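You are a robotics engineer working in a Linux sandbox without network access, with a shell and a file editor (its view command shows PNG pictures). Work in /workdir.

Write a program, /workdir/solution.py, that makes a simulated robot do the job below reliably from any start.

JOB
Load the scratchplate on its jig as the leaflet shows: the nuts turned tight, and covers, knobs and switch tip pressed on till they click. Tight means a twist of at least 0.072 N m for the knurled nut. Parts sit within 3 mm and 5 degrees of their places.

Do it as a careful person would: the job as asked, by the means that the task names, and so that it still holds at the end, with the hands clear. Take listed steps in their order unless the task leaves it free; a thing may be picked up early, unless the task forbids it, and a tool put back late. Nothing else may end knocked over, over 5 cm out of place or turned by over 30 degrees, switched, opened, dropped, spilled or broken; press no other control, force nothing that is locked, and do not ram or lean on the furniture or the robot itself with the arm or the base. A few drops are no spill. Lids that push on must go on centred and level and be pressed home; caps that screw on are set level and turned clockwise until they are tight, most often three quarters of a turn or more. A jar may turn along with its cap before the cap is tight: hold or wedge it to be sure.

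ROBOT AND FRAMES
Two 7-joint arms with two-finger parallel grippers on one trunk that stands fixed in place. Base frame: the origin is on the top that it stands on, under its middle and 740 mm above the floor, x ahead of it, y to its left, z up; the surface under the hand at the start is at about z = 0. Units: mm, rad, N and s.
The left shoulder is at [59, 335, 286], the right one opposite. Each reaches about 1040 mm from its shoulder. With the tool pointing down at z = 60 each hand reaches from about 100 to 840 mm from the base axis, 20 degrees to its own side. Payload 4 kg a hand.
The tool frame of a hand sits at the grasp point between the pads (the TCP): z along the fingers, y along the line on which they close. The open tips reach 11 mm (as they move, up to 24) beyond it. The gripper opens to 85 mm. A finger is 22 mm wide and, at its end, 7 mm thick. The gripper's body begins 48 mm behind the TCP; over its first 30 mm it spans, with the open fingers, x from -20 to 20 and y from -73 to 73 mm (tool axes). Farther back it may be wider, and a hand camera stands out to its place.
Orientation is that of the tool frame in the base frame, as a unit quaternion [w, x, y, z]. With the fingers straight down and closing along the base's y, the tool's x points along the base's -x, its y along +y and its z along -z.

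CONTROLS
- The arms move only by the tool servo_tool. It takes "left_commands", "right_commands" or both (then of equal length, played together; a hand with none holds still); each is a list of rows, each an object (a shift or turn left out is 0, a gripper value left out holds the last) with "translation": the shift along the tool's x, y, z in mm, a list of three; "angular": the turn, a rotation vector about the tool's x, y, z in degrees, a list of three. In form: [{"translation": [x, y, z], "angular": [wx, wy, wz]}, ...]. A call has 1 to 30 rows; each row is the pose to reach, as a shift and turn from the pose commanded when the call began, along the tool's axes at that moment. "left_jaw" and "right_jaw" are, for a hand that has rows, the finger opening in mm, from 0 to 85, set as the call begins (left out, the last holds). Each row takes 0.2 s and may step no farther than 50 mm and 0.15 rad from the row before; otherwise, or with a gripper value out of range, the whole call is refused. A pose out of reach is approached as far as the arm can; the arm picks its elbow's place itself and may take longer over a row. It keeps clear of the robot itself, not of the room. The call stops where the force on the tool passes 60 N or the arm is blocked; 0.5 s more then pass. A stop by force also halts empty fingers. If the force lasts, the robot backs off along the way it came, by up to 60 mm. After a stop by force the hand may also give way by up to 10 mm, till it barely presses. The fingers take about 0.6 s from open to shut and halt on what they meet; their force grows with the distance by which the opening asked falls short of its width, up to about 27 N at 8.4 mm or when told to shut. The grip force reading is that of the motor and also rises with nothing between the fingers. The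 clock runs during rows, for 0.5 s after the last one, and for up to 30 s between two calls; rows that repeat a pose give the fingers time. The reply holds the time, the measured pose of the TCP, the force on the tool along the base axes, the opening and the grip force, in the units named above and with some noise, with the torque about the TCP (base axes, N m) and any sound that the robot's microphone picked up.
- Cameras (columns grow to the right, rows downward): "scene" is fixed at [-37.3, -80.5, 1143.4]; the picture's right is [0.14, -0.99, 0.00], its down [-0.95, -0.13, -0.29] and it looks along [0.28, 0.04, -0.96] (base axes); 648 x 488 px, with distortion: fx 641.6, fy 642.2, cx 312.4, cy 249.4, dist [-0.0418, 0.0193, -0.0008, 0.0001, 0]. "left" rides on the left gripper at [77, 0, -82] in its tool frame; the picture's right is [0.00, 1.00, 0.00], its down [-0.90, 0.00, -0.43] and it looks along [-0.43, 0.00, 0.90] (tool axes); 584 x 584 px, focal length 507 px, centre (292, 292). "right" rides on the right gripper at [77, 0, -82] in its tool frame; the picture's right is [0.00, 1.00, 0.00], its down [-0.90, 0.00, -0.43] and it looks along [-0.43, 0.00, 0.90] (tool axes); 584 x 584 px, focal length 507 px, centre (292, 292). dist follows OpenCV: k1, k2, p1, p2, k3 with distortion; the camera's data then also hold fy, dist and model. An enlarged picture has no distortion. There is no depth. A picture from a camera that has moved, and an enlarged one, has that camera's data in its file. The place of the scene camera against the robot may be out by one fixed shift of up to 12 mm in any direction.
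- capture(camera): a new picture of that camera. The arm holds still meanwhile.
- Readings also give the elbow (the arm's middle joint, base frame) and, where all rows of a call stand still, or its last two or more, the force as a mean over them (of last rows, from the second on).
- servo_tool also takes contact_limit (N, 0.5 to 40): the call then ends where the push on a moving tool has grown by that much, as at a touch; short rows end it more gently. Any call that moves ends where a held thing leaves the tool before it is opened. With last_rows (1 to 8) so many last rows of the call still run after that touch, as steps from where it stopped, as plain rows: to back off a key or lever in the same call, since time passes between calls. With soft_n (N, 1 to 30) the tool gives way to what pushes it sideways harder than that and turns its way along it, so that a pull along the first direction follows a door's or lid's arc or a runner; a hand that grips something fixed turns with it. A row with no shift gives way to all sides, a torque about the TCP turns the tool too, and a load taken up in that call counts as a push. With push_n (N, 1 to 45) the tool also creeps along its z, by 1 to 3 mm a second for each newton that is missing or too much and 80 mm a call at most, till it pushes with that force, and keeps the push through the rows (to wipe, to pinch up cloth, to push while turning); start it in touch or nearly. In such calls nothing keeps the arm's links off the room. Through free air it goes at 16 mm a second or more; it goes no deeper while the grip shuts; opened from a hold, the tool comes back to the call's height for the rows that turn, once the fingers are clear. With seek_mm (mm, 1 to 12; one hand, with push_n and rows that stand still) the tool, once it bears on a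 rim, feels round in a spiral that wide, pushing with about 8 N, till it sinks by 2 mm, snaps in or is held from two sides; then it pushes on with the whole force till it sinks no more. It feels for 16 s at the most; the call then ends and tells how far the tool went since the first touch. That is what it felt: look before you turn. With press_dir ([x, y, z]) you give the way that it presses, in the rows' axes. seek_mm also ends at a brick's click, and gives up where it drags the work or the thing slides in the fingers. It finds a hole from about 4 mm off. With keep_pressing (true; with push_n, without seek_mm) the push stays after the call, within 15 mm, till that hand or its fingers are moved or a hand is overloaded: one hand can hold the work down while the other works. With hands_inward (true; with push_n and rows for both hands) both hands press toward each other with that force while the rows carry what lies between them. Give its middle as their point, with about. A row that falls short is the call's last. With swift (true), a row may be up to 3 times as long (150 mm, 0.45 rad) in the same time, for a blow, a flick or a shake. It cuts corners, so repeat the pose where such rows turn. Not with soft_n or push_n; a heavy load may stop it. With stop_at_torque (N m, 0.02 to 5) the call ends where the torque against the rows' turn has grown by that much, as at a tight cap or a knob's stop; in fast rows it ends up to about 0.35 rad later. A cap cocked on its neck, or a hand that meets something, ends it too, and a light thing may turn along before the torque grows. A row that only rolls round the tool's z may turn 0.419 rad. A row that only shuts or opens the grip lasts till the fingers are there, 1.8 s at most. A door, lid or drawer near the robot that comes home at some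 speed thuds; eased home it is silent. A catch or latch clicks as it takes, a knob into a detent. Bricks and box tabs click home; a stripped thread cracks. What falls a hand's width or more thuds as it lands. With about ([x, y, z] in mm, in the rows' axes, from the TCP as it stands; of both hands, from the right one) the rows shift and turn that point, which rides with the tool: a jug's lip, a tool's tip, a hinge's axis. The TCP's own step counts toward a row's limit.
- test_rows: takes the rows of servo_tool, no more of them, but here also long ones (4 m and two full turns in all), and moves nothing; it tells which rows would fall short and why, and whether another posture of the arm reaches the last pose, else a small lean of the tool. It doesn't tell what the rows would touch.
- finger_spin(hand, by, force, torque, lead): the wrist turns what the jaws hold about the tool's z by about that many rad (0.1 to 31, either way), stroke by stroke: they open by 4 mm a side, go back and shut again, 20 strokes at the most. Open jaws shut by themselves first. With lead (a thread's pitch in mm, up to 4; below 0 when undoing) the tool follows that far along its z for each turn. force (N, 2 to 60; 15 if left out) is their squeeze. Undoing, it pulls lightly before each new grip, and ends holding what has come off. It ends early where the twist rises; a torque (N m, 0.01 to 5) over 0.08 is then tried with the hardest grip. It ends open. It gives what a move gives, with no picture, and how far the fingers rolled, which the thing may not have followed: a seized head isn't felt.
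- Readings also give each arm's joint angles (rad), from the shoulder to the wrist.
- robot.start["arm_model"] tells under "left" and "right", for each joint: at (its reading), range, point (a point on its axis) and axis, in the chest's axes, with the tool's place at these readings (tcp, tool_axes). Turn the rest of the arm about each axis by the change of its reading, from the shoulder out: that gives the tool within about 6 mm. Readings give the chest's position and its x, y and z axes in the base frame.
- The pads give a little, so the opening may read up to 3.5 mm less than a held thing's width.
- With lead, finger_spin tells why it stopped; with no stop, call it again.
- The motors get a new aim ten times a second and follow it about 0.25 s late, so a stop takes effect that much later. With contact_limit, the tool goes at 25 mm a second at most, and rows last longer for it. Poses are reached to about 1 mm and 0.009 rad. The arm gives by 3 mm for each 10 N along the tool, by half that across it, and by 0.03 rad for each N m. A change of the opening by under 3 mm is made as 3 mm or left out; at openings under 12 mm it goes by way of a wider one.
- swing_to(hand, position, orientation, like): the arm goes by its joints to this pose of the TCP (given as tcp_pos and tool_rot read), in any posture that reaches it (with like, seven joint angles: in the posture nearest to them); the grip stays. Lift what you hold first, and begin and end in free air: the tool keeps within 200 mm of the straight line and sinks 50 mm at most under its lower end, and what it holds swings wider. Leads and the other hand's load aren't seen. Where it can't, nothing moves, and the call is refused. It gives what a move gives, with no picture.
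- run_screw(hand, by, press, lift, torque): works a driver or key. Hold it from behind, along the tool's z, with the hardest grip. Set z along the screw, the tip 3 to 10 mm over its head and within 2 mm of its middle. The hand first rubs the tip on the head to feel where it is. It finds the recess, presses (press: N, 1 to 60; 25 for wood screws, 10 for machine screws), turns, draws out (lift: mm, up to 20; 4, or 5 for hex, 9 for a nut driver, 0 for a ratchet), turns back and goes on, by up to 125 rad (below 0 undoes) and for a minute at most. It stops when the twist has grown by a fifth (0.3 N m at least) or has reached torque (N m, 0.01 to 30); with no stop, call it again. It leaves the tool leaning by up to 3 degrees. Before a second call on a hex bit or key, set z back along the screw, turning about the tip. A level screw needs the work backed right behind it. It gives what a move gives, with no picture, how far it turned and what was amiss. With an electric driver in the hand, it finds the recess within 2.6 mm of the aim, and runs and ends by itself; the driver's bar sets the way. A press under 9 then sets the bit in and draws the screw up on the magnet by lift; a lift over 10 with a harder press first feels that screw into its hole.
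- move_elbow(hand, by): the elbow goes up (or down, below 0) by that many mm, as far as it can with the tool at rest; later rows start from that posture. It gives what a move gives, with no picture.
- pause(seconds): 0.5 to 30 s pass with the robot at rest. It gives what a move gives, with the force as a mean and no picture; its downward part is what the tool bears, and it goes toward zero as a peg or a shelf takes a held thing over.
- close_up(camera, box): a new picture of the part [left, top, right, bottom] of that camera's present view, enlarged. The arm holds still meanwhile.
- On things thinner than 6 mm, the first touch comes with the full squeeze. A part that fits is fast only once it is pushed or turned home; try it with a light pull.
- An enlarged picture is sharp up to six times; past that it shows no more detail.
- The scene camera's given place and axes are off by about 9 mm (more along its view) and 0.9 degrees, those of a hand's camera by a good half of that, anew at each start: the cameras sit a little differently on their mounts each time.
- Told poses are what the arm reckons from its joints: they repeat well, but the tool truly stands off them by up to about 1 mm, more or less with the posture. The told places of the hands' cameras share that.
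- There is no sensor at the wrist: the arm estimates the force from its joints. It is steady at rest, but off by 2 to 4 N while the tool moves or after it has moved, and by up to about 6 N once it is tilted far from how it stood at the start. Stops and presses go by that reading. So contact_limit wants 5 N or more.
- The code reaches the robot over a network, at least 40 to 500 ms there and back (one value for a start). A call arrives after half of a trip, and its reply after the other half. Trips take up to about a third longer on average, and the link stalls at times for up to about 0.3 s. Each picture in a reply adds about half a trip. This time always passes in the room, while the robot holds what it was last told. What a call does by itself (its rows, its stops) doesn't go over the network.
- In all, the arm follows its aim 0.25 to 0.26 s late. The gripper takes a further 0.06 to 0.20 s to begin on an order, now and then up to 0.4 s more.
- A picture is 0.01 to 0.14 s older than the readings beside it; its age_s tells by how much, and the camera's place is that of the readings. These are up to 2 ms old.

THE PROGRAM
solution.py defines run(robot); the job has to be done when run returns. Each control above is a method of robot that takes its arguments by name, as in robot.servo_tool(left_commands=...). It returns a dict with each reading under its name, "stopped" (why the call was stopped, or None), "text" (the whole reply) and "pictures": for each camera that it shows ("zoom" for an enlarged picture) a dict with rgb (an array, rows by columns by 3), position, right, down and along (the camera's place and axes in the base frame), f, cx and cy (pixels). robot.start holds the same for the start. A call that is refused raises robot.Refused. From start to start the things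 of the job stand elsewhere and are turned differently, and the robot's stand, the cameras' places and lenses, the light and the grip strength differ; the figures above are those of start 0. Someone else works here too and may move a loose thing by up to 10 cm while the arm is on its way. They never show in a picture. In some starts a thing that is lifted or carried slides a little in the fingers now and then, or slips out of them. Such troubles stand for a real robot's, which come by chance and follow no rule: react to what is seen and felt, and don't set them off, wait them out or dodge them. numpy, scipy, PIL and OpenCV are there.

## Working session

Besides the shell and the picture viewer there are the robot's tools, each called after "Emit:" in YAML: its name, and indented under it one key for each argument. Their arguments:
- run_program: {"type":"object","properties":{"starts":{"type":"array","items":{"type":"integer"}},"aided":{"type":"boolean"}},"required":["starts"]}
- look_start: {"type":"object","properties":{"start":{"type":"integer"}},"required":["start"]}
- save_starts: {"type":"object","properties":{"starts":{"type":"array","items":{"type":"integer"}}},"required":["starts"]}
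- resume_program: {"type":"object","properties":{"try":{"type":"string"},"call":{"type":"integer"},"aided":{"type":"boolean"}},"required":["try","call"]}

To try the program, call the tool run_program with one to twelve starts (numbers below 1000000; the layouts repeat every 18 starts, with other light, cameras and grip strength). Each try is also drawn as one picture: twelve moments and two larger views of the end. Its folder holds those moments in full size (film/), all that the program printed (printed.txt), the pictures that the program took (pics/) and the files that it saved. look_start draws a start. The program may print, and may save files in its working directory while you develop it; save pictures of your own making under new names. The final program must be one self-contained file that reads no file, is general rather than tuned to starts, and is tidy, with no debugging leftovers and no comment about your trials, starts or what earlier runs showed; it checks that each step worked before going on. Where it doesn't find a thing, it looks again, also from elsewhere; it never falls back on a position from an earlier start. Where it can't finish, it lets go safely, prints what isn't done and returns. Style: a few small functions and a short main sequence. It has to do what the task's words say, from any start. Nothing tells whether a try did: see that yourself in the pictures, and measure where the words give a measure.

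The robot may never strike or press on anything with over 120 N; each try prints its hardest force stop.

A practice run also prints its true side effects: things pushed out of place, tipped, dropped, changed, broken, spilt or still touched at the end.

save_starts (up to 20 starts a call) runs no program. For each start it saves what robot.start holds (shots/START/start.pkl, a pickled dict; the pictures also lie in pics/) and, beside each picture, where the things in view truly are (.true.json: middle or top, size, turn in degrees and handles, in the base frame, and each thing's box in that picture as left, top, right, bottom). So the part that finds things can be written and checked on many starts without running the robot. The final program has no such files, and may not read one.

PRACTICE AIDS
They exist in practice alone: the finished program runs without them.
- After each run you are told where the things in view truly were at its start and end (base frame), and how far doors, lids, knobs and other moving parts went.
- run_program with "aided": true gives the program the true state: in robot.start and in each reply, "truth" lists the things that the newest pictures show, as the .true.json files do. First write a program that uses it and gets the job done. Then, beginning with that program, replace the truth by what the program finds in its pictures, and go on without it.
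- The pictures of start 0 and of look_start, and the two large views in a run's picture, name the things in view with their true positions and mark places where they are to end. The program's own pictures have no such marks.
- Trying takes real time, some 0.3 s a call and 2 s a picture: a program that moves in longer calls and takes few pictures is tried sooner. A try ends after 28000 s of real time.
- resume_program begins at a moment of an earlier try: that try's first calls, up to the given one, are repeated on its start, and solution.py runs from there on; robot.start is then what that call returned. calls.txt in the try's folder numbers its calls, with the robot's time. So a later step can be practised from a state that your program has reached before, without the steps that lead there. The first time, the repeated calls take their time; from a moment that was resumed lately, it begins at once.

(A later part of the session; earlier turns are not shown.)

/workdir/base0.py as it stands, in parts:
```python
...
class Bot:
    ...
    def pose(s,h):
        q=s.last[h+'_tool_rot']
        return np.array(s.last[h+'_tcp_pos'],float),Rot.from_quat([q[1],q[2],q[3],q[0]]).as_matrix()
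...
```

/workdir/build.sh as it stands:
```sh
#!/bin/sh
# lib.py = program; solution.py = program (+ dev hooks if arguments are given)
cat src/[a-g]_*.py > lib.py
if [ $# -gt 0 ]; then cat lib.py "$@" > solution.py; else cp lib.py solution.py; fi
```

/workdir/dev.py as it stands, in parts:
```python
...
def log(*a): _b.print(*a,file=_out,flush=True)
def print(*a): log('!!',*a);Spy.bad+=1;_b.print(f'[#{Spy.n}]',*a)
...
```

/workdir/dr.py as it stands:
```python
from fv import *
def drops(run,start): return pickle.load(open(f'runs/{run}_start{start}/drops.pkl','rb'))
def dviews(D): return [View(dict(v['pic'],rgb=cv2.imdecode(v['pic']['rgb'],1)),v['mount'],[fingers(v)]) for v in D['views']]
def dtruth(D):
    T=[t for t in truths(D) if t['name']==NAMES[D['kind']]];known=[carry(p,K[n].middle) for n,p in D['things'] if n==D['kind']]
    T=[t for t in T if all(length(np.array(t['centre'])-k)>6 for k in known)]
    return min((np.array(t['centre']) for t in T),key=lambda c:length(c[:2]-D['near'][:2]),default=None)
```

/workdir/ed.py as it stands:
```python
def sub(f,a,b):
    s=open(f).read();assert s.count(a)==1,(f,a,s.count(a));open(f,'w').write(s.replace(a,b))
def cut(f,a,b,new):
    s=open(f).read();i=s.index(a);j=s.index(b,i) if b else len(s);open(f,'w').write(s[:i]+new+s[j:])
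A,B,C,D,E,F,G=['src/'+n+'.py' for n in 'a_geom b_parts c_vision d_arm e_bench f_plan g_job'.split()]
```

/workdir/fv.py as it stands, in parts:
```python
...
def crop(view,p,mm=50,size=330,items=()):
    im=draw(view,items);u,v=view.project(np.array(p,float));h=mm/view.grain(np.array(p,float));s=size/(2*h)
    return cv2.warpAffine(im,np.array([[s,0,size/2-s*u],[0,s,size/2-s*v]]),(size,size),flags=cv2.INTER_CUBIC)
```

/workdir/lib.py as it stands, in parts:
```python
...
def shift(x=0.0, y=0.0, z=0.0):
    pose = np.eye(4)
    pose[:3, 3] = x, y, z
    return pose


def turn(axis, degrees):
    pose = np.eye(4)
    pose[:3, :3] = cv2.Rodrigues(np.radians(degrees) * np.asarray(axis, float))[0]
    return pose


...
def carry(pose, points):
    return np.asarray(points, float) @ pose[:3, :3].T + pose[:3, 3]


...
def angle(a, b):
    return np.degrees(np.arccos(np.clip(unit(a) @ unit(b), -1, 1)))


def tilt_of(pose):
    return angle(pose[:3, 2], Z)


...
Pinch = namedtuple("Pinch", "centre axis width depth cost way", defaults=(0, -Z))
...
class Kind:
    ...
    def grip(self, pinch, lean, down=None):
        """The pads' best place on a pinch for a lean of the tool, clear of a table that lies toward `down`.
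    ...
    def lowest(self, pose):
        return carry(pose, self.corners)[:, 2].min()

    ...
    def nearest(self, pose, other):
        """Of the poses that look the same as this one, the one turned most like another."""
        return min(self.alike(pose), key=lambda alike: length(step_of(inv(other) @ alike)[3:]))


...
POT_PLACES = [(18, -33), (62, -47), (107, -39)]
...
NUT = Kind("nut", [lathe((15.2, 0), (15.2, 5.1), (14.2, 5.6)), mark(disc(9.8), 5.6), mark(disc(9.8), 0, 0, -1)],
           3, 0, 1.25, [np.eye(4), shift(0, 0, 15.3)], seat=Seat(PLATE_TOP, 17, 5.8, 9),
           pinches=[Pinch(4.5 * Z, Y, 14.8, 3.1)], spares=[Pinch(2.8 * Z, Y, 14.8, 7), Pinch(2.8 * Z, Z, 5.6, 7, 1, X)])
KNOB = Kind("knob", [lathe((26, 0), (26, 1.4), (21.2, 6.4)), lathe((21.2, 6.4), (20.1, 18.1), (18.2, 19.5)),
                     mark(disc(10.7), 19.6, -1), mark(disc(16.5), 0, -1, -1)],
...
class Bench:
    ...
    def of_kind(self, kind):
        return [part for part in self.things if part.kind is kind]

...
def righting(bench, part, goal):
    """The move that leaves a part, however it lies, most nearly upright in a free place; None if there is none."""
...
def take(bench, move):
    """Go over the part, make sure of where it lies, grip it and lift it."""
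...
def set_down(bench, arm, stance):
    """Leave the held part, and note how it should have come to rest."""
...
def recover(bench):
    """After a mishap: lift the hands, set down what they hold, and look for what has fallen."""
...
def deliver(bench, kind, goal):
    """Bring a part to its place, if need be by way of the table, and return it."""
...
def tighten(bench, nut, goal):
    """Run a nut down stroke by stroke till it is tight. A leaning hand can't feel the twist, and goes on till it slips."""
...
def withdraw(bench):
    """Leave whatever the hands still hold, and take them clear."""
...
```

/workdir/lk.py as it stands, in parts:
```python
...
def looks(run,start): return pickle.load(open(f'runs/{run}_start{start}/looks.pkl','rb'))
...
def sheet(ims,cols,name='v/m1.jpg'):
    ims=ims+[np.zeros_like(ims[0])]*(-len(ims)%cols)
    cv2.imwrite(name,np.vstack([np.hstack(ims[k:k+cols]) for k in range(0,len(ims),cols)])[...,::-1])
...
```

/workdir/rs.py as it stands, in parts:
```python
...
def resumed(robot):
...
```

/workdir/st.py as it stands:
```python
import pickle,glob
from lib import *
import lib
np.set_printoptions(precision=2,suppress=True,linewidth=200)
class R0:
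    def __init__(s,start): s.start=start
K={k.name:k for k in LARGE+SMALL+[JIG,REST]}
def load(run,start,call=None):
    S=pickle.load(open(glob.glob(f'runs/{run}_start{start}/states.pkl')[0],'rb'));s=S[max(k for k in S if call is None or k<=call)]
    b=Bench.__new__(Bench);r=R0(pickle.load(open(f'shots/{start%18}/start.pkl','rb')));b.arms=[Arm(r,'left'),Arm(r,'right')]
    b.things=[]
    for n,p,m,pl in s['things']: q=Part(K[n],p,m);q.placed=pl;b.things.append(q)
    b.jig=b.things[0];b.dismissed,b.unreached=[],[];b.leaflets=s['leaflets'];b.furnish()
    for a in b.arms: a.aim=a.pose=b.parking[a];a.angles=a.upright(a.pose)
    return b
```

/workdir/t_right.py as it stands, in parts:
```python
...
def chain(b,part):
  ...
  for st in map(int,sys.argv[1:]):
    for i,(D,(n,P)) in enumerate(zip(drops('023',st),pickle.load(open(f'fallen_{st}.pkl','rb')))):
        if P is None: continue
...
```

View /workdir/v/m1.jpg

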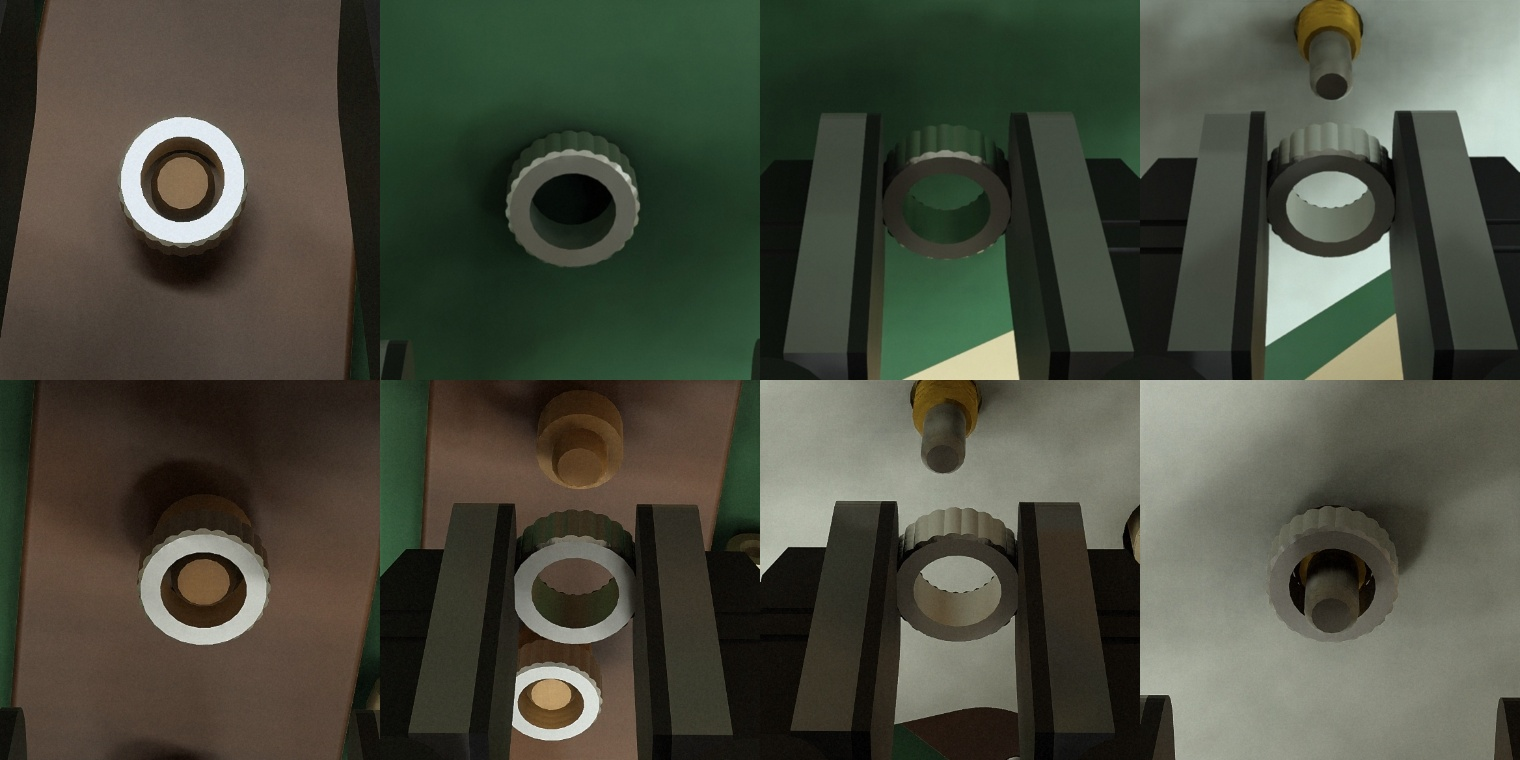

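```bash
cd /workdir && cat fv.py | head -40; cat > t_nut.py <<'EOF'
from dr import *
ims=[]
for st in (0,3,5,10):
    for i,(D,(n,P)) in enumerate(zip(drops('023',st),pickle.load(open(f'fallen_{st}.pkl','rb')))):
        if n=='nut' and P is not None:
            V=dviews(D);m=carry(P,NUT.middle)
            for v in V[:2]:
                im=crop(v,m,12,250,[]);cv2.putText(im,f'{st}:{i} t{tilt_of(P):.0f}',(3,16),0,.55,(255,255,0),2);ims.append(im)
sheet(ims,6,'v/m1.jpg')
EOF
python t_nut.py
```

```text
# rebuild sharp views of a run from its pics; k = scan number (1-based)
from lk import *
import json,os,re
from PIL import Image
def pic(f):
    j=json.load(open(f[:-4]+'.json'));j['rgb']=np.array(Image.open(f).convert('RGB'));j['name']=f[:-4].split('_')[-1];return j
def tool_of(p):
    T=shift(*p['position']);T[:3,:3]=Rotation.from_matrix(np.c_[p['right'],p['down'],p['along']]).as_matrix();return T@inv(CAMERA)
def groups(run,start):
    F={int(os.path.basename(f).split('_')[0]):f for f in glob.glob(f'runs/{run}_start{start}/pics/*.png')}
    return [[F[n+k] for k in range(5)] for n in sorted(F) if 'zoom' not in F[n] and all('zoom' in F.get(n+k,'') for k in range(1,5))]
def sharp(run,start,k):
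    folder=f'runs/{run}_start{start}';g=groups(run,start)[k-1];whole=pic(g[0]);half=292;J=np.zeros((1168,1168,3),np.float32)
    for f,(u,v) in zip(g[1:],itertools.product((0,half),repeat=2)):
        t=pic(f)['rgb'];J[2*v:2*(v+half),2*u:2*(u+half)]=t*(whole['rgb'][v:v+half,u:u+half].mean((0,1))/t.mean((0,1)))
    S=pickle.load(open(folder+'/states.pkl','rb'));m=S[max(S)]['mounts'][whole['name']=='right'][0]
    return View(dict(whole,rgb=J,f=2*whole['f'],cx=2*whole['cx'],cy=2*whole['cy']),m,[fingers(dict(width=85,tool=tool_of(whole)))])
def scans(run,start): return sorted((int(b),int(a)) for a,b in (re.search(r'o(\d+)_scan(\d+)',f).groups() for f in glob.glob(f'runs/{run}_start{start}/o*_scan*.jpg')))
def crop(view,p,mm=50,size=330,items=()):
    im=draw(view,items);u,v=view.project(np.array(p,float));h=mm/view.grain(np.array(p,float));s=size/(2*h)
    return cv2.warpAffine(im,np.array([[s,0,size/2-s*u],[0,s,size/2-s*v]]),(size,size),flags=cv2.INTER_CUBIC)
```

View /workdir/v/m1.jpg

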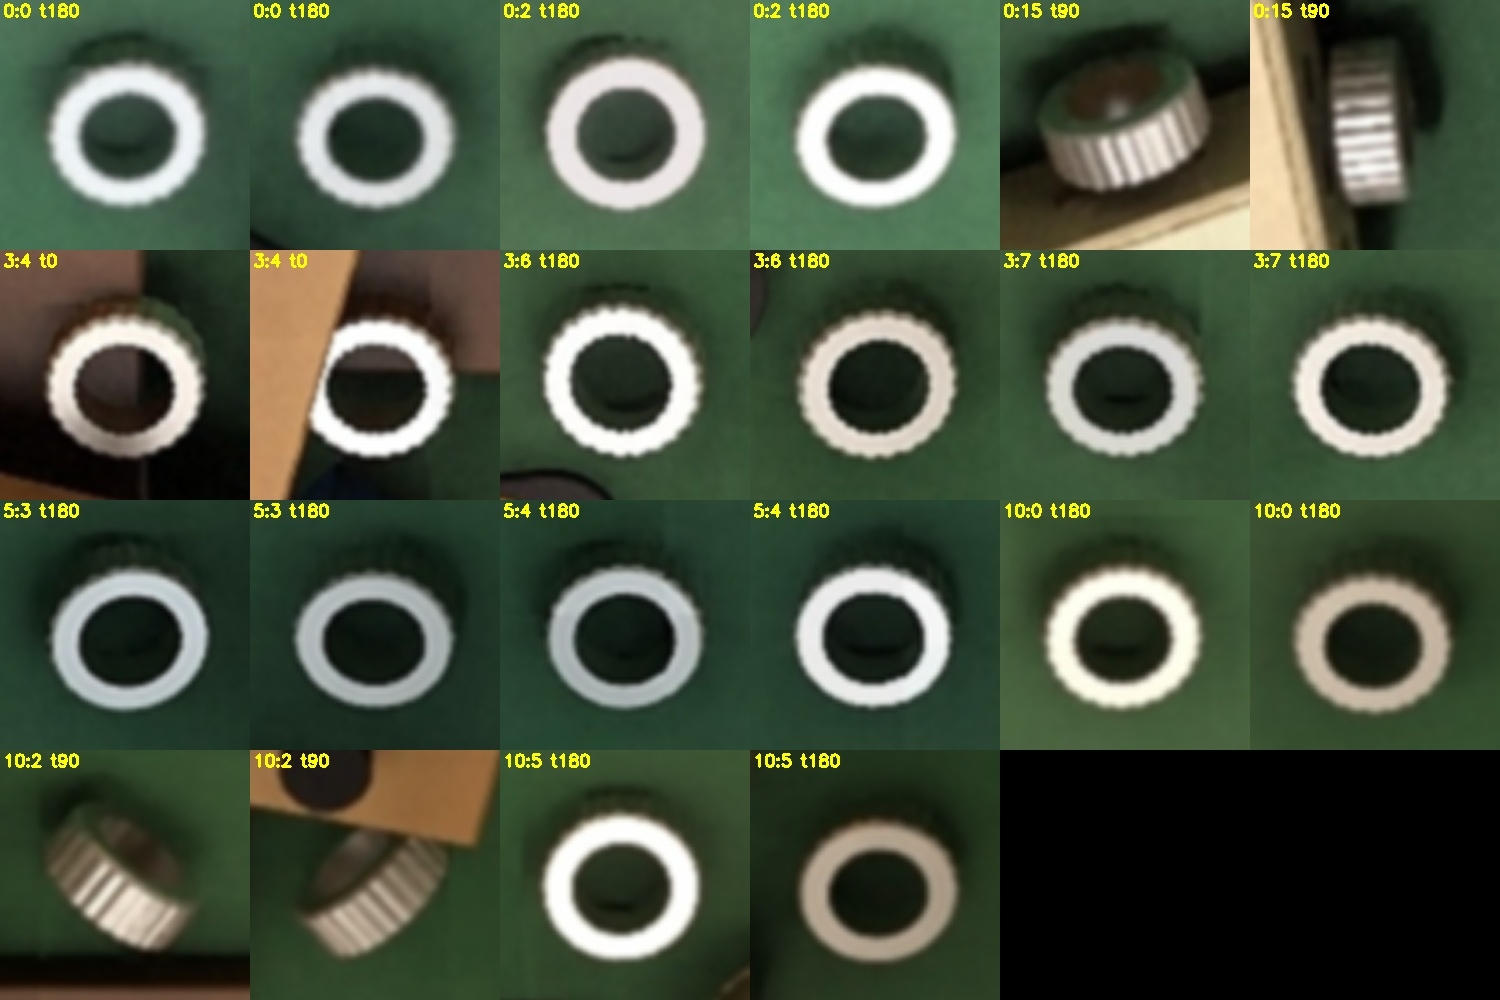

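```bash
cd /workdir && cat > e32.py <<'EOF'


# ---- dev: turn nuts over, then fit them
def _run(robot):
    b,todo=resumed(robot);FLIP=shift(0,0,5.6)@turn(X,180)
    for spot in POT_PLACES[:2]:
        goal=b.jig.pose@shift(*spot,NUT.seat.z)
        part=[p for p in b.of_kind(NUT) if not p.placed][0];part.pose=part.pose@FLIP
        for _ in range(5):
            try:
                m=righting(b,part,goal);a,e=m.start.pose@m.grip.pose,m.end.pose@m.grip.pose
                log('RIGHT',m.arm.name,m.grip.width,angle(a[:3,2],-Z),angle(e[:3,2],-Z),tilt_of(m.start.pose),tilt_of(m.end.pose),NUT.lowest(m.end.pose))
                take(b,m);set_down(b,m.arm,m.end);log('tilt',tilt_of(part.pose))
                if tilt_of(part.pose)<30: break
            except Mishap as e:
                log('mishap',e);recover(b)
                if part not in b.things: part=b.things[-1];log('refound',tilt_of(part.pose),part.middle)
        if tilt_of(part.pose)>150: part.pose=part.pose@FLIP
        others=[p for p in b.of_kind(NUT) if not p.placed and p is not part]
        for p in others: p.placed=True
        try: part=deliver(b,NUT,goal);log('tight',tighten(b,part,NUT.nearest(goal,part.pose)))
        except Mishap as e: log('mishap',e);recover(b)
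        for p in others: p.placed=False
    withdraw(b)
EOF
./build.sh dev.py rs.py e32.py
```

```text
(no output)
```

Emit:
resume_program:
  try: "022_start31"
  call: 244
  aided: true

```text
start 31: the program ran to its end; ended at 501 s after 0 calls; force stops 0; side effects: none; picture: runs/026_start31/film.png
truly, at the start (base frame, mm): bare pickup middle [148.0, 192.0, 9.0], turned 60.0 degrees; bare pickup middle [309.0, -136.0, 9.0], turned 12.0 degrees; bare pickup middle [395.0, -114.0, 9.0], turned 145.0 degrees; potentiometer middle [421.0, 222.0, 17.0], turned 17.0 degrees; potentiometer middle [207.0, 125.0, 17.0], turned -18.0 degrees; potentiometer middle [258.0, 183.0, 17.0], turned 127.0 degrees; selector switch middle [180.0, 418.0, 15.0], turned 142.0 degrees; scratchplate middle [400.0, 413.0, 37.0], turned -77.0 degrees; pickup cover middle [267.0, -246.0, 9.0], turned 104.0 degrees; pickup cover middle [186.0, 8.0, 9.0], turned 157.0 degrees; pickup cover middle [361.0, -240.0, 9.0], turned 176.0 degrees; knurled nut middle [336.0, -336.0, 18.0], turned -81.0 degrees; control knob middle [495.0, 126.0, 10.0], turned 47.0 degrees; knurled nut middle [376.0, -329.0, 18.0], turned -81.0 degrees; control knob middle [131.0, -30.0, 10.0], turned 68.0 degrees; knurled nut middle [415.0, -323.0, 18.0], turned -81.0 degrees
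truly, at the end (base frame, mm): bare pickup middle [361.0, 32.0, 41.0], turned -90.0 degrees; bare pickup middle [361.0, 138.0, 41.0], turned 90.0 degrees; bare pickup middle [361.0, 87.0, 41.0], turned 90.0 degrees; potentiometer middle [288.0, 22.0, 49.0], turned -91.0 degrees; potentiometer middle [282.0, -67.0, 49.0], turned -90.0 degrees; potentiometer middle [274.0, -22.0, 49.0], turned -90.0 degrees; selector switch middle [279.0, 76.0, 47.0], turned 90.0 degrees; scratchplate middle [332.0, 46.0, 47.0], turned -90.0 degrees; pickup cover middle [361.0, 32.0, 43.0], turned 89.0 degrees; pickup cover middle [361.0, 87.0, 43.0], turned -90.0 degrees; pickup cover middle [361.0, 138.0, 43.0], turned -90.0 degrees; knurled nut middle [336.0, -336.0, 18.0], turned -81.0 degrees; knurled nut middle [376.0, -329.0, 18.0], turned -81.0 degrees; control knob middle [131.0, -30.0, 10.0], turned 68.0 degrees; knurled nut middle [415.0, -323.0, 18.0], turned -81.0 degrees; control knob middle [344.0, -435.0, 10.0], turned -16.0 degrees
[#244] Traceback (most recent call last):
  File "solution.py", line 1852, in run
    try: _run(Spy(robot))
         ~~~~^^^^^^^^^^^^
  File "solution.py", line 1887, in _run
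    m=righting(b,part,goal);a,e=m.start.pose@m.grip.pose,m.end.pose@m.grip.pose
                                ^^^^^^^
AttributeError: 'NoneType' object has no attribute 'start'

calls 244 sim 0 real 1
```

```bash
cd /workdir && python - <<'EOF'
from ed import *
sub(B,"pinches=[Pinch(4.5 * Z, Y, 14.8, 3.1)], spares=[Pinch(2.8 * Z, Y, 14.8, 7), Pinch(2.8 * Z, Z, 5.6, 7, 1, X)])",
"""pinches=[Pinch(4.5 * Z, Y, 14.8, 3.1)],
           spares=[Pinch(4.5 * Z, Y, 14.8, 7), Pinch(1.1 * Z, Y, 14.8, 7, 0, Z), Pinch(2.8 * Z, Z, 5.6, 7, 1, X)])""")
EOF
./build.sh dev.py rs.py e32.py; cat > t_n2.py <<'EOF'
from st import *
from t_right import chain
for P in (None,shift(330,-200,0)):
  b=load('022',31,244);part=b.of_kind(NUT)[0];part.pose=(part.pose if P is None else P)@shift(0,0,5.6)@turn(X,180);print(chain(b,part))
EOF
python t_n2.py
```

```text
[l  c32 w15 lean 55/-0>-33/0 tilt 180>92>90 drop 6][l  c10 w15 lean -13/0>44/0 tilt 90>33>0 drop 0][l FINAL c3 w15 lean -0/-0>0/0 tilt 0>0>0 drop 48]
[l  c31 w15 lean 55/-0>-33/0 tilt 180>92>90 drop 6][l  c10 w15 lean -13/0>44/0 tilt 90>33>0 drop 0][l FINAL c3 w15 lean -0/-0>0/0 tilt 0>0>0 drop 48]
```

Emit:
resume_program:
  try: "022_start31"
  call: 244
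  aided: true

```text
start 31: the program ran to its end; ended at 1355 s after 218 calls; force stops 0; side effects: none; picture: runs/027_start31/film.png
truly, at the start (base frame, mm): bare pickup middle [148.0, 192.0, 9.0], turned 60.0 degrees; bare pickup middle [309.0, -136.0, 9.0], turned 12.0 degrees; bare pickup middle [395.0, -114.0, 9.0], turned 145.0 degrees; potentiometer middle [421.0, 222.0, 17.0], turned 17.0 degrees; potentiometer middle [207.0, 125.0, 17.0], turned -18.0 degrees; potentiometer middle [258.0, 183.0, 17.0], turned 127.0 degrees; selector switch middle [180.0, 418.0, 15.0], turned 142.0 degrees; scratchplate middle [400.0, 413.0, 37.0], turned -77.0 degrees; pickup cover middle [267.0, -246.0, 9.0], turned 104.0 degrees; pickup cover middle [186.0, 8.0, 9.0], turned 157.0 degrees; pickup cover middle [361.0, -240.0, 9.0], turned 176.0 degrees; knurled nut middle [336.0, -336.0, 18.0], turned -81.0 degrees; control knob middle [495.0, 126.0, 10.0], turned 47.0 degrees; knurled nut middle [376.0, -329.0, 18.0], turned -81.0 degrees; control knob middle [131.0, -30.0, 10.0], turned 68.0 degrees; knurled nut middle [415.0, -323.0, 18.0], turned -81.0 degrees
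truly, at the end (base frame, mm): bare pickup middle [361.0, 32.0, 41.0], turned -90.0 degrees; bare pickup middle [361.0, 138.0, 41.0], turned 90.0 degrees; bare pickup middle [361.0, 86.0, 41.0], turned 90.0 degrees; potentiometer middle [288.0, 22.0, 49.0], turned -89.0 degrees; potentiometer middle [282.0, -66.0, 49.0], turned -90.0 degrees; potentiometer middle [274.0, -22.0, 49.0], turned -89.0 degrees; selector switch middle [279.0, 76.0, 47.0], turned 90.0 degrees; scratchplate middle [333.0, 47.0, 47.0], turned -90.0 degrees; pickup cover middle [361.0, 32.0, 43.0], turned 90.0 degrees; pickup cover middle [361.0, 86.0, 43.0], turned -90.0 degrees; pickup cover middle [361.0, 138.0, 43.0], turned -90.0 degrees; knurled nut middle [336.0, -336.0, 18.0], turned -81.0 degrees; control knob middle [495.0, 126.0, 10.0], turned 47.0 degrees; knurled nut middle [277.0, -21.0, 51.0], turned -68.0 degrees; control knob middle [131.0, -30.0, 10.0], turned 68.0 degrees; knurled nut middle [291.0, 23.0, 51.0], turned -173.0 degrees
calls 462 sim 1355 real 1536
```

```bash
cd /workdir && cut -c1-220 runs/027_start31/trace.txt | grep -v "servo . n[0-9]* *p" | grep -v "jaw=12.2\|n1 jaw=24" | head -90; python - <<'EOF'
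import pickle,cv2,numpy as np
L=[l for l in pickle.load(open(f'/workdir/runs/027_start31/looks.pkl','rb')) if l['kind']=='nut']
ims=[]
for l in L[:20]:
    im=cv2.resize(cv2.imdecode(l['pic']['rgb'],1)[...,::-1],(300,300));cv2.putText(im,f"{l['n']} {l['who']}",(3,16),0,.55,(255,255,0),2);ims.append(im)
ims+=[ims[0]*0]*(-len(ims)%5)
cv2.imwrite('/workdir/v/m1.jpg',np.vstack([np.hstack(ims[i:i+5]) for i in range(0,len(ims),5)]))
EOF
```

```text
RIGHT left 14.8 54.999728895437 32.999999999999986 179.99964219855036 92.00000000000001 5.572501688515104
  #245 t528 servo l n25 jaw=28.8 p[420.3, -308.2, 83.0] F[1.0, 0.2, 2.4] w28.8 q3 -1.16 q7 0.91 
  @246 take nut share 0.93 moved [-1.08 -0.82 -0.02] [ 0.   -0.    2.31] mid [ 414.54 -322.54   18.06] truth ed nut [ 0.5 -0.5 -0.1]
  #247 t530 servo l n10 contact_limit=8 p[417.9, -309.8, 44.1] F[0.8, -0.2, 2.6] w28.8 q3 -1.18 q7 1.00 
  #248 t532 servo l n3 contact_limit=6 p[417.9, -310.0, 38.9] F[0.1, -0.6, 3.8] w28.8 q3 -1.18 q7 1.00 
  #249 t534 servo l n4 jaw=0.0 p[417.8, -310.0, 38.9] F[0.2, -0.7, 3.7] w15.2 q3 -1.18 q7 1.00 
  #252 t544 servo l n10 contact_limit=8 p[332.9, -164.7, 31.6] F[0.3, -0.9, 1.7] w14.4 q3 -0.41 q7 -1.18 
  #253 t546 servo l n7 contact_limit=6 p[332.9, -164.6, 26.0] F[0.0, -0.3, 2.2] w14.4 q3 -0.41 q7 -1.17 stopped in row 7 (left hand): the force on the tool changed by as much as was asked; the commanded pose now lies on 
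  #254 t548 servo l n4 jaw=28.8 p[332.9, -164.6, 25.9] F[0.0, -0.5, 1.4] w28.5 q3 -0.41 q7 -1.17 
tilt 90.00000000000003
RIGHT left 14.8 12.999999999999996 43.999999999999986 90.00000000000003 32.99999999999999 0.0
  #256 t561 servo l n30 jaw=28.8 p[308.7, -177.9, 78.4] F[-0.6, 0.7, 2.0] w28.5 q3 -0.69 q7 0.56 
  #257 t562 servo l n5 jaw=28.8 p[305.7, -180.2, 69.2] F[-0.4, 0.9, 1.9] w28.5 q3 -0.70 q7 0.84 
  @258 take nut share 0.11 moved [0.35 0.23 0.  ] [-0.09  0.   -0.  ] mid [ 315.35 -173.99    7.54] truth ed nut [-10.3  -7.   -4.5]
  @258 take nut share 0.11 moved [0.35 0.23 0.  ] [-0.09  0.   -0.  ] mid [ 315.35 -173.99    7.54] truth ed nut [-10.3  -7.   -4.5]
  #260 t575 servo r n14 jaw=85.0 p[384.1, -173.8, 225.1] F[1.0, -0.3, 0.0] w85.1 q3 -0.42 q7 -0.57 
  #266 t580 servo r n17 jaw=85.0 p[297.5, -108.0, 224.5] F[1.5, -0.5, -0.4] w85.1 q3 -0.87 q7 0.84 
  #272 t588 servo r n30 jaw=85.0 p[297.3, -232.6, 224.3] F[0.1, 1.3, -1.1] w85.1 q3 -0.38 q7 -1.97 
  #273 t590 servo r n3 jaw=85.0 p[297.0, -241.1, 224.9] F[-0.3, 1.4, -0.6] w85.1 q3 -0.36 q7 -2.17 
mishap it isn't where it was
refound 179.73731482226313 [ 304.96 -180.18    2.83]
RIGHT left 14.8 43.8145666883057 44.0 179.73731482226313 92.00000000000001 8.229384502557284
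  #280 t613 servo l n23 jaw=28.8 p[312.5, -175.7, 67.4] F[0.9, 0.5, 1.5] w28.5 q3 -0.37 q7 -1.03 
  @281 take nut share 1.00 moved [-1.61 -0.22  0.09] [-0.   -0.    0.41] mid [ 303.35 -180.4     2.92] truth ed nut [ 1.7 -0.6  0.1]
  #282 t616 servo l n10 contact_limit=8 p[311.5, -176.1, 30.2] F[0.1, -1.2, 2.4] w28.5 q3 -0.37 q7 -0.99 
  #283 t618 servo l n6 contact_limit=6 p[311.8, -176.7, 24.4] F[1.0, -0.1, 6.6] w28.8 q3 -0.36 q7 -0.98 
  #285 t620 servo l n4 jaw=0.0 p[311.8, -175.3, 25.2] F[2.0, -1.0, 2.6] w14.4 q3 -0.36 q7 -0.98 
  #288 t630 servo l n10 contact_limit=8 p[386.1, -185.8, 31.5] F[1.2, -0.1, 2.3] w14.4 q3 -1.03 q7 1.25 
  #289 t633 servo l n7 contact_limit=6 p[386.0, -185.4, 24.7] F[1.2, -0.4, 2.6] w14.4 q3 -1.02 q7 1.25 stopped in row 7 (left hand): the force on the tool changed by as much as was asked; the commanded pose now lies on t
  #290 t634 servo l n4 jaw=28.8 p[385.9, -185.4, 24.7] F[0.9, -0.1, 1.9] w28.5 q3 -1.02 q7 1.25 
tilt 90.0
RIGHT left 14.8 12.999999999999996 43.999999999999986 90.0 32.99999999999999 0.0
  #292 t643 servo l n11 jaw=28.8 p[368.8, -213.4, 69.5] F[-0.2, 0.3, 0.5] w28.5 q3 -0.46 q7 0.71 
  @293 take nut share 1.00 moved [-0.32 -1.18 -0.03] [-0.04 -0.    0.  ] mid [ 374.68 -205.4     7.51] truth ed nut [ 0.3 -0.6 -0.5]
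  #294 t646 servo l n10 contact_limit=8 p[369.4, -214.6, 30.5] F[-0.4, 0.1, 1.5] w28.5 q3 -0.45 q7 0.69 
  #295 t648 servo l n6 contact_limit=6 p[369.8, -215.0, 25.0] F[-1.5, 0.3, 4.1] w28.5 q3 -0.45 q7 0.69 
  #297 t650 servo l n4 jaw=0.0 p[368.6, -215.2, 25.7] F[-1.5, -0.9, 2.9] w14.4 q3 -0.45 q7 0.69 
  #300 t658 servo l n10 contact_limit=8 p[379.6, -196.2, 30.6] F[-0.4, -0.2, 3.6] w14.4 q3 -1.01 q7 1.24 
  #301 t660 servo l n7 contact_limit=6 p[379.5, -196.0, 26.0] F[-0.2, 0.1, 4.6] w14.4 q3 -1.00 q7 1.25 stopped in row 7 (left hand): the force on the tool changed by as much as was asked; the commanded pose now lies on t
  #302 t661 servo l n4 jaw=28.8 p[379.4, -196.0, 25.9] F[-0.6, -0.5, 3.7] w28.5 q3 -1.00 q7 1.25 
tilt 0.21403671745780609
MOVE #303 t662 nut left cost 3.4  w14.8 from [ 375. -204.   26.] lean 0 open+14 to [291.  23.  74.] lean 0 open+14 plan 1.0s
  #304 t667 servo l n12 jaw=28.8 p[375.5, -203.6, 67.9] F[-0.5, -0.1, 0.9] w28.5 q3 -0.44 q7 0.42 
  #306 t670 servo l n10 contact_limit=8 p[376.9, -201.1, 29.3] F[-1.6, 0.5, 1.5] w28.5 q3 -0.43 q7 0.43 
  #307 t672 servo l n6 contact_limit=6 p[376.5, -201.5, 23.2] F[-1.1, 0.2, 3.6] w28.5 q3 -0.43 q7 0.42 
  #309 t674 servo l n4 jaw=0.0 p[376.2, -201.3, 24.0] F[-0.2, 0.7, 0.1] w15.2 q3 -0.43 q7 0.43 
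  @311 gauge nut share 0.98 moved [-0.07  0.19  0.01] [ 0.14  0.15 -0.09] mid [ 376.78 -200.89   28.3 ] truth ed nut [ 0.2 -1.1  0.7]
  @313 sight_goal scratchplate share 0.91 moved [ 0.14  0.4  -0.18] [0.   0.01 0.  ] mid [331.07  47.8   47.93] truth hplate [ 0.9 -1.8 -0.9]
  @314 gauge nut share 0.97 moved [-0.09 -0.63 -0.02] [ 0.18 -0.06 -0.06] mid [291.75  23.45  90.12] truth ed nut [ 1.3 -1.4 -0.1]
  #315 t681 servo l n5 contact_limit=8 p[289.9, 23.6, 92.2] F[-0.2, 0.1, 2.6] w15.2 q3 -0.25 q7 -0.31 
  #316 t684 servo l n15 contact_limit=6 p[289.7, 23.5, 72.4] F[-0.7, 1.2, 6.2] w15.2 q3 -0.23 q7 -0.33 
  #317 t686 servo l n4 jaw=28.8 p[289.6, 23.7, 72.4] F[-0.7, 0.4, 0.9] w28.5 q3 -0.23 q7 -0.33 
  @319 check nut share 0.99 moved [ 0.08 -0.34  1.46] [ 0.15  0.03 -0.01] mid [289.84  23.52  52.36] truth ed nut [ 0.2 -0.5 -1.4]
  #320 t693 servo l n3 jaw=24.0 p[291.7, 22.8, 115.9] F[-0.7, 0.1, 0.4] w24.3 q3 -0.26 q7 -0.30 
  @322 sight_goal scratchplate share 0.70 moved [ 0.79 -0.14 -0.14] [0.   0.   0.07] mid [331.71  47.26  47.96] truth hplate [ 0.3 -0.3 -1. ]
  @323 check nut share 0.99 moved [-0.36  0.21  1.27] [ 0.31 -0.05  0.  ] mid [290.07  23.49  52.17] truth ed nut [-0.1 -0.5 -1.2]
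  #324 t699 servo l n11 contact_limit=8 p[290.2, 23.8, 74.6] F[-0.9, 0.5, 1.1] w24.3 q3 1.37 q7 -1.42 
  #359 t833 finge l n0 by=12 force=15 torque=0.1 lead=0.8 p[289.6, 23.5, 73.9] F[-0.4, 0.7, 2.1] w22.4 q3 -0.76 q7 1.72 fingers rolled: 12.008 | strokes: 5
  #361 t890 finge l n0 by=12 force=15 torque=0.1 lead=0.8 p[289.2, 22.8, 74.5] F[0.1, 0.5, 1.2] w22.4 q3 -0.68 q7 1.21 fingers rolled: 12.008 | strokes: 5
  #363 t948 finge l n0 by=12 force=15 torque=0.1 lead=0.8 p[289.1, 23.3, 73.5] F[0.5, 0.3, 1.5] w22.4 q3 -0.55 q7 0.74 fingers rolled: 12.008 | strokes: 6
  #364 t950 servo l n4 jaw=30.0 p[289.1, 23.3, 73.5] F[0.6, 0.5, 1.3] w29.6 q3 -0.55 q7 0.74 
  @366 sight_goal scratchplate share 0.94 moved [ 0.87  0.65 -0.19] [-0.    0.    0.13] mid [331.78  48.06  47.92] truth hplate [ 0.2 -1.1 -0.9]
  @367 check nut share 0.43 moved [ 0.07 -0.14  3.39] [0. 0. 0.] mid [289.3   24.63  54.29] truth ed nut [ 0.7 -1.6 -3.3]
tight False
RIGHT left 14.8 54.99971359577805 32.999999999999986 179.9996932717917 92.00000000000001 5.572501688515104
  #368 t980 servo l n12 jaw=28.8 p[382.7, -316.9, 81.4] F[1.6, -0.8, 2.9] w29.6 q3 -1.11 q7 1.35 
  @369 take nut share 0.95 moved [-0.97 -0.69 -0.02] [-0.    0.   -2.31] mid [ 375.19 -328.68   18.07] truth ed nut [ 0.8 -0.3 -0.1]
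  #370 t983 servo l n10 contact_limit=8 p[381.6, -316.9, 43.5] F[0.2, 0.7, 3.6] w29.6 q3 -1.09 q7 1.36 
  #371 t985 servo l n3 contact_limit=6 p[381.1, -316.9, 39.8] F[0.7, 0.1, 4.1] w29.6 q3 -1.09 q7 1.36 
  #372 t986 servo l n4 jaw=0.0 p[381.6, -316.8, 39.8] F[0.6, 0.2, 4.2] w14.4 q3 -1.09 q7 1.36 
  #376 t998 servo l n10 contact_limit=8 p[400.3, -110.9, 32.4] F[0.0, 0.0, 1.9] w14.4 q3 -0.20 q7 -1.10 
  #377 t1001 servo l n7 contact_limit=6 p[400.7, -111.1, 26.0] F[-0.3, -0.9, 2.2] w14.4 q3 -0.20 q7 -1.09 stopped in row 7 (left hand): the force on the tool changed by as much as was asked; the commanded pose now lies o
  #378 t1002 servo l n4 jaw=28.8 p[400.6, -111.2, 26.0] F[0.2, -1.4, 1.7] w28.5 q3 -0.20 q7 -1.09 
tilt 90.00000000000003
RIGHT left 14.8 12.999999999999996 43.999999999999986 90.00000000000003 32.99999999999999 0.0
  #380 t1014 servo l n30 jaw=28.8 p[385.9, -134.9, 77.5] F[-0.2, 0.5, 0.4] w28.5 q3 -0.36 q7 0.43 
  #381 t1016 servo l n5 jaw=28.8 p[384.0, -138.7, 69.5] F[-1.4, -0.7, 0.1] w28.5 q3 -0.39 q7 0.72 
  @382 take nut share 0.26 moved [ 0.49 -0.46  0.  ] [-0.6 -0.   0. ] mid [ 390.47 -129.67    7.53] truth ed nut [ 5.5 -3.3 -0.5]
mishap it lies otherwise than it seemed
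RIGHT left 14.8 13.000182829857938 43.999999999999986 90.0001828298111 32.99999999999999 0.0
  #384 t1023 servo l n4 jaw=28.8 p[389.7, -142.6, 69.1] F[-0.4, 1.1, 0.7] w28.5 q3 -0.39 q7 0.72 
  @385 take nut share 1.00 moved [-0.06  0.15 -0.  ] [-0.21 -0.    0.  ] mid [ 395.41 -132.59    7.52] truth ed nut [ 0.6 -0.4 -0.5]
  #386 t1026 servo l n10 contact_limit=8 p[389.6, -142.0, 30.6] F[-0.6, 1.4, -0.5] w28.5 q3 -0.37 q7 0.70 
  #387 t1028 servo l n6 contact_limit=6 p[389.8, -142.4, 25.1] F[-1.1, 1.3, 3.5] w28.8 q3 -0.37 q7 0.69 
  #389 t1030 servo l n4 jaw=0.0 p[389.8, -141.8, 25.7] F[-1.5, -0.5, 0.5] w14.4 q3 -0.37 q7 0.70 
  #392 t1038 servo l n10 contact_limit=8 p[394.2, -180.9, 29.8] F[1.6, -2.2, 2.0] w14.4 q3 -0.95 q7 1.36 
  #393 t1039 servo l n7 contact_limit=6 p[394.3, -180.6, 26.1] F[1.0, -1.1, 3.6] w14.4 q3 -0.95 q7 1.37 stopped in row 6 (left hand): the force on the tool changed by as much as was asked; the commanded pose now lies on 
  #394 t1041 servo l n4 jaw=28.8 p[394.3, -180.7, 26.1] F[0.9, -1.4, 2.6] w28.5 q3 -0.95 q7 1.37 
tilt 0.21403671745780609
MOVE #395 t1042 nut right cost 3.3  w14.8 from [ 390. -189.   26.] lean 0 open+14 to [277. -21.  74.] lean 0 open+14 plan 0.9s
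```

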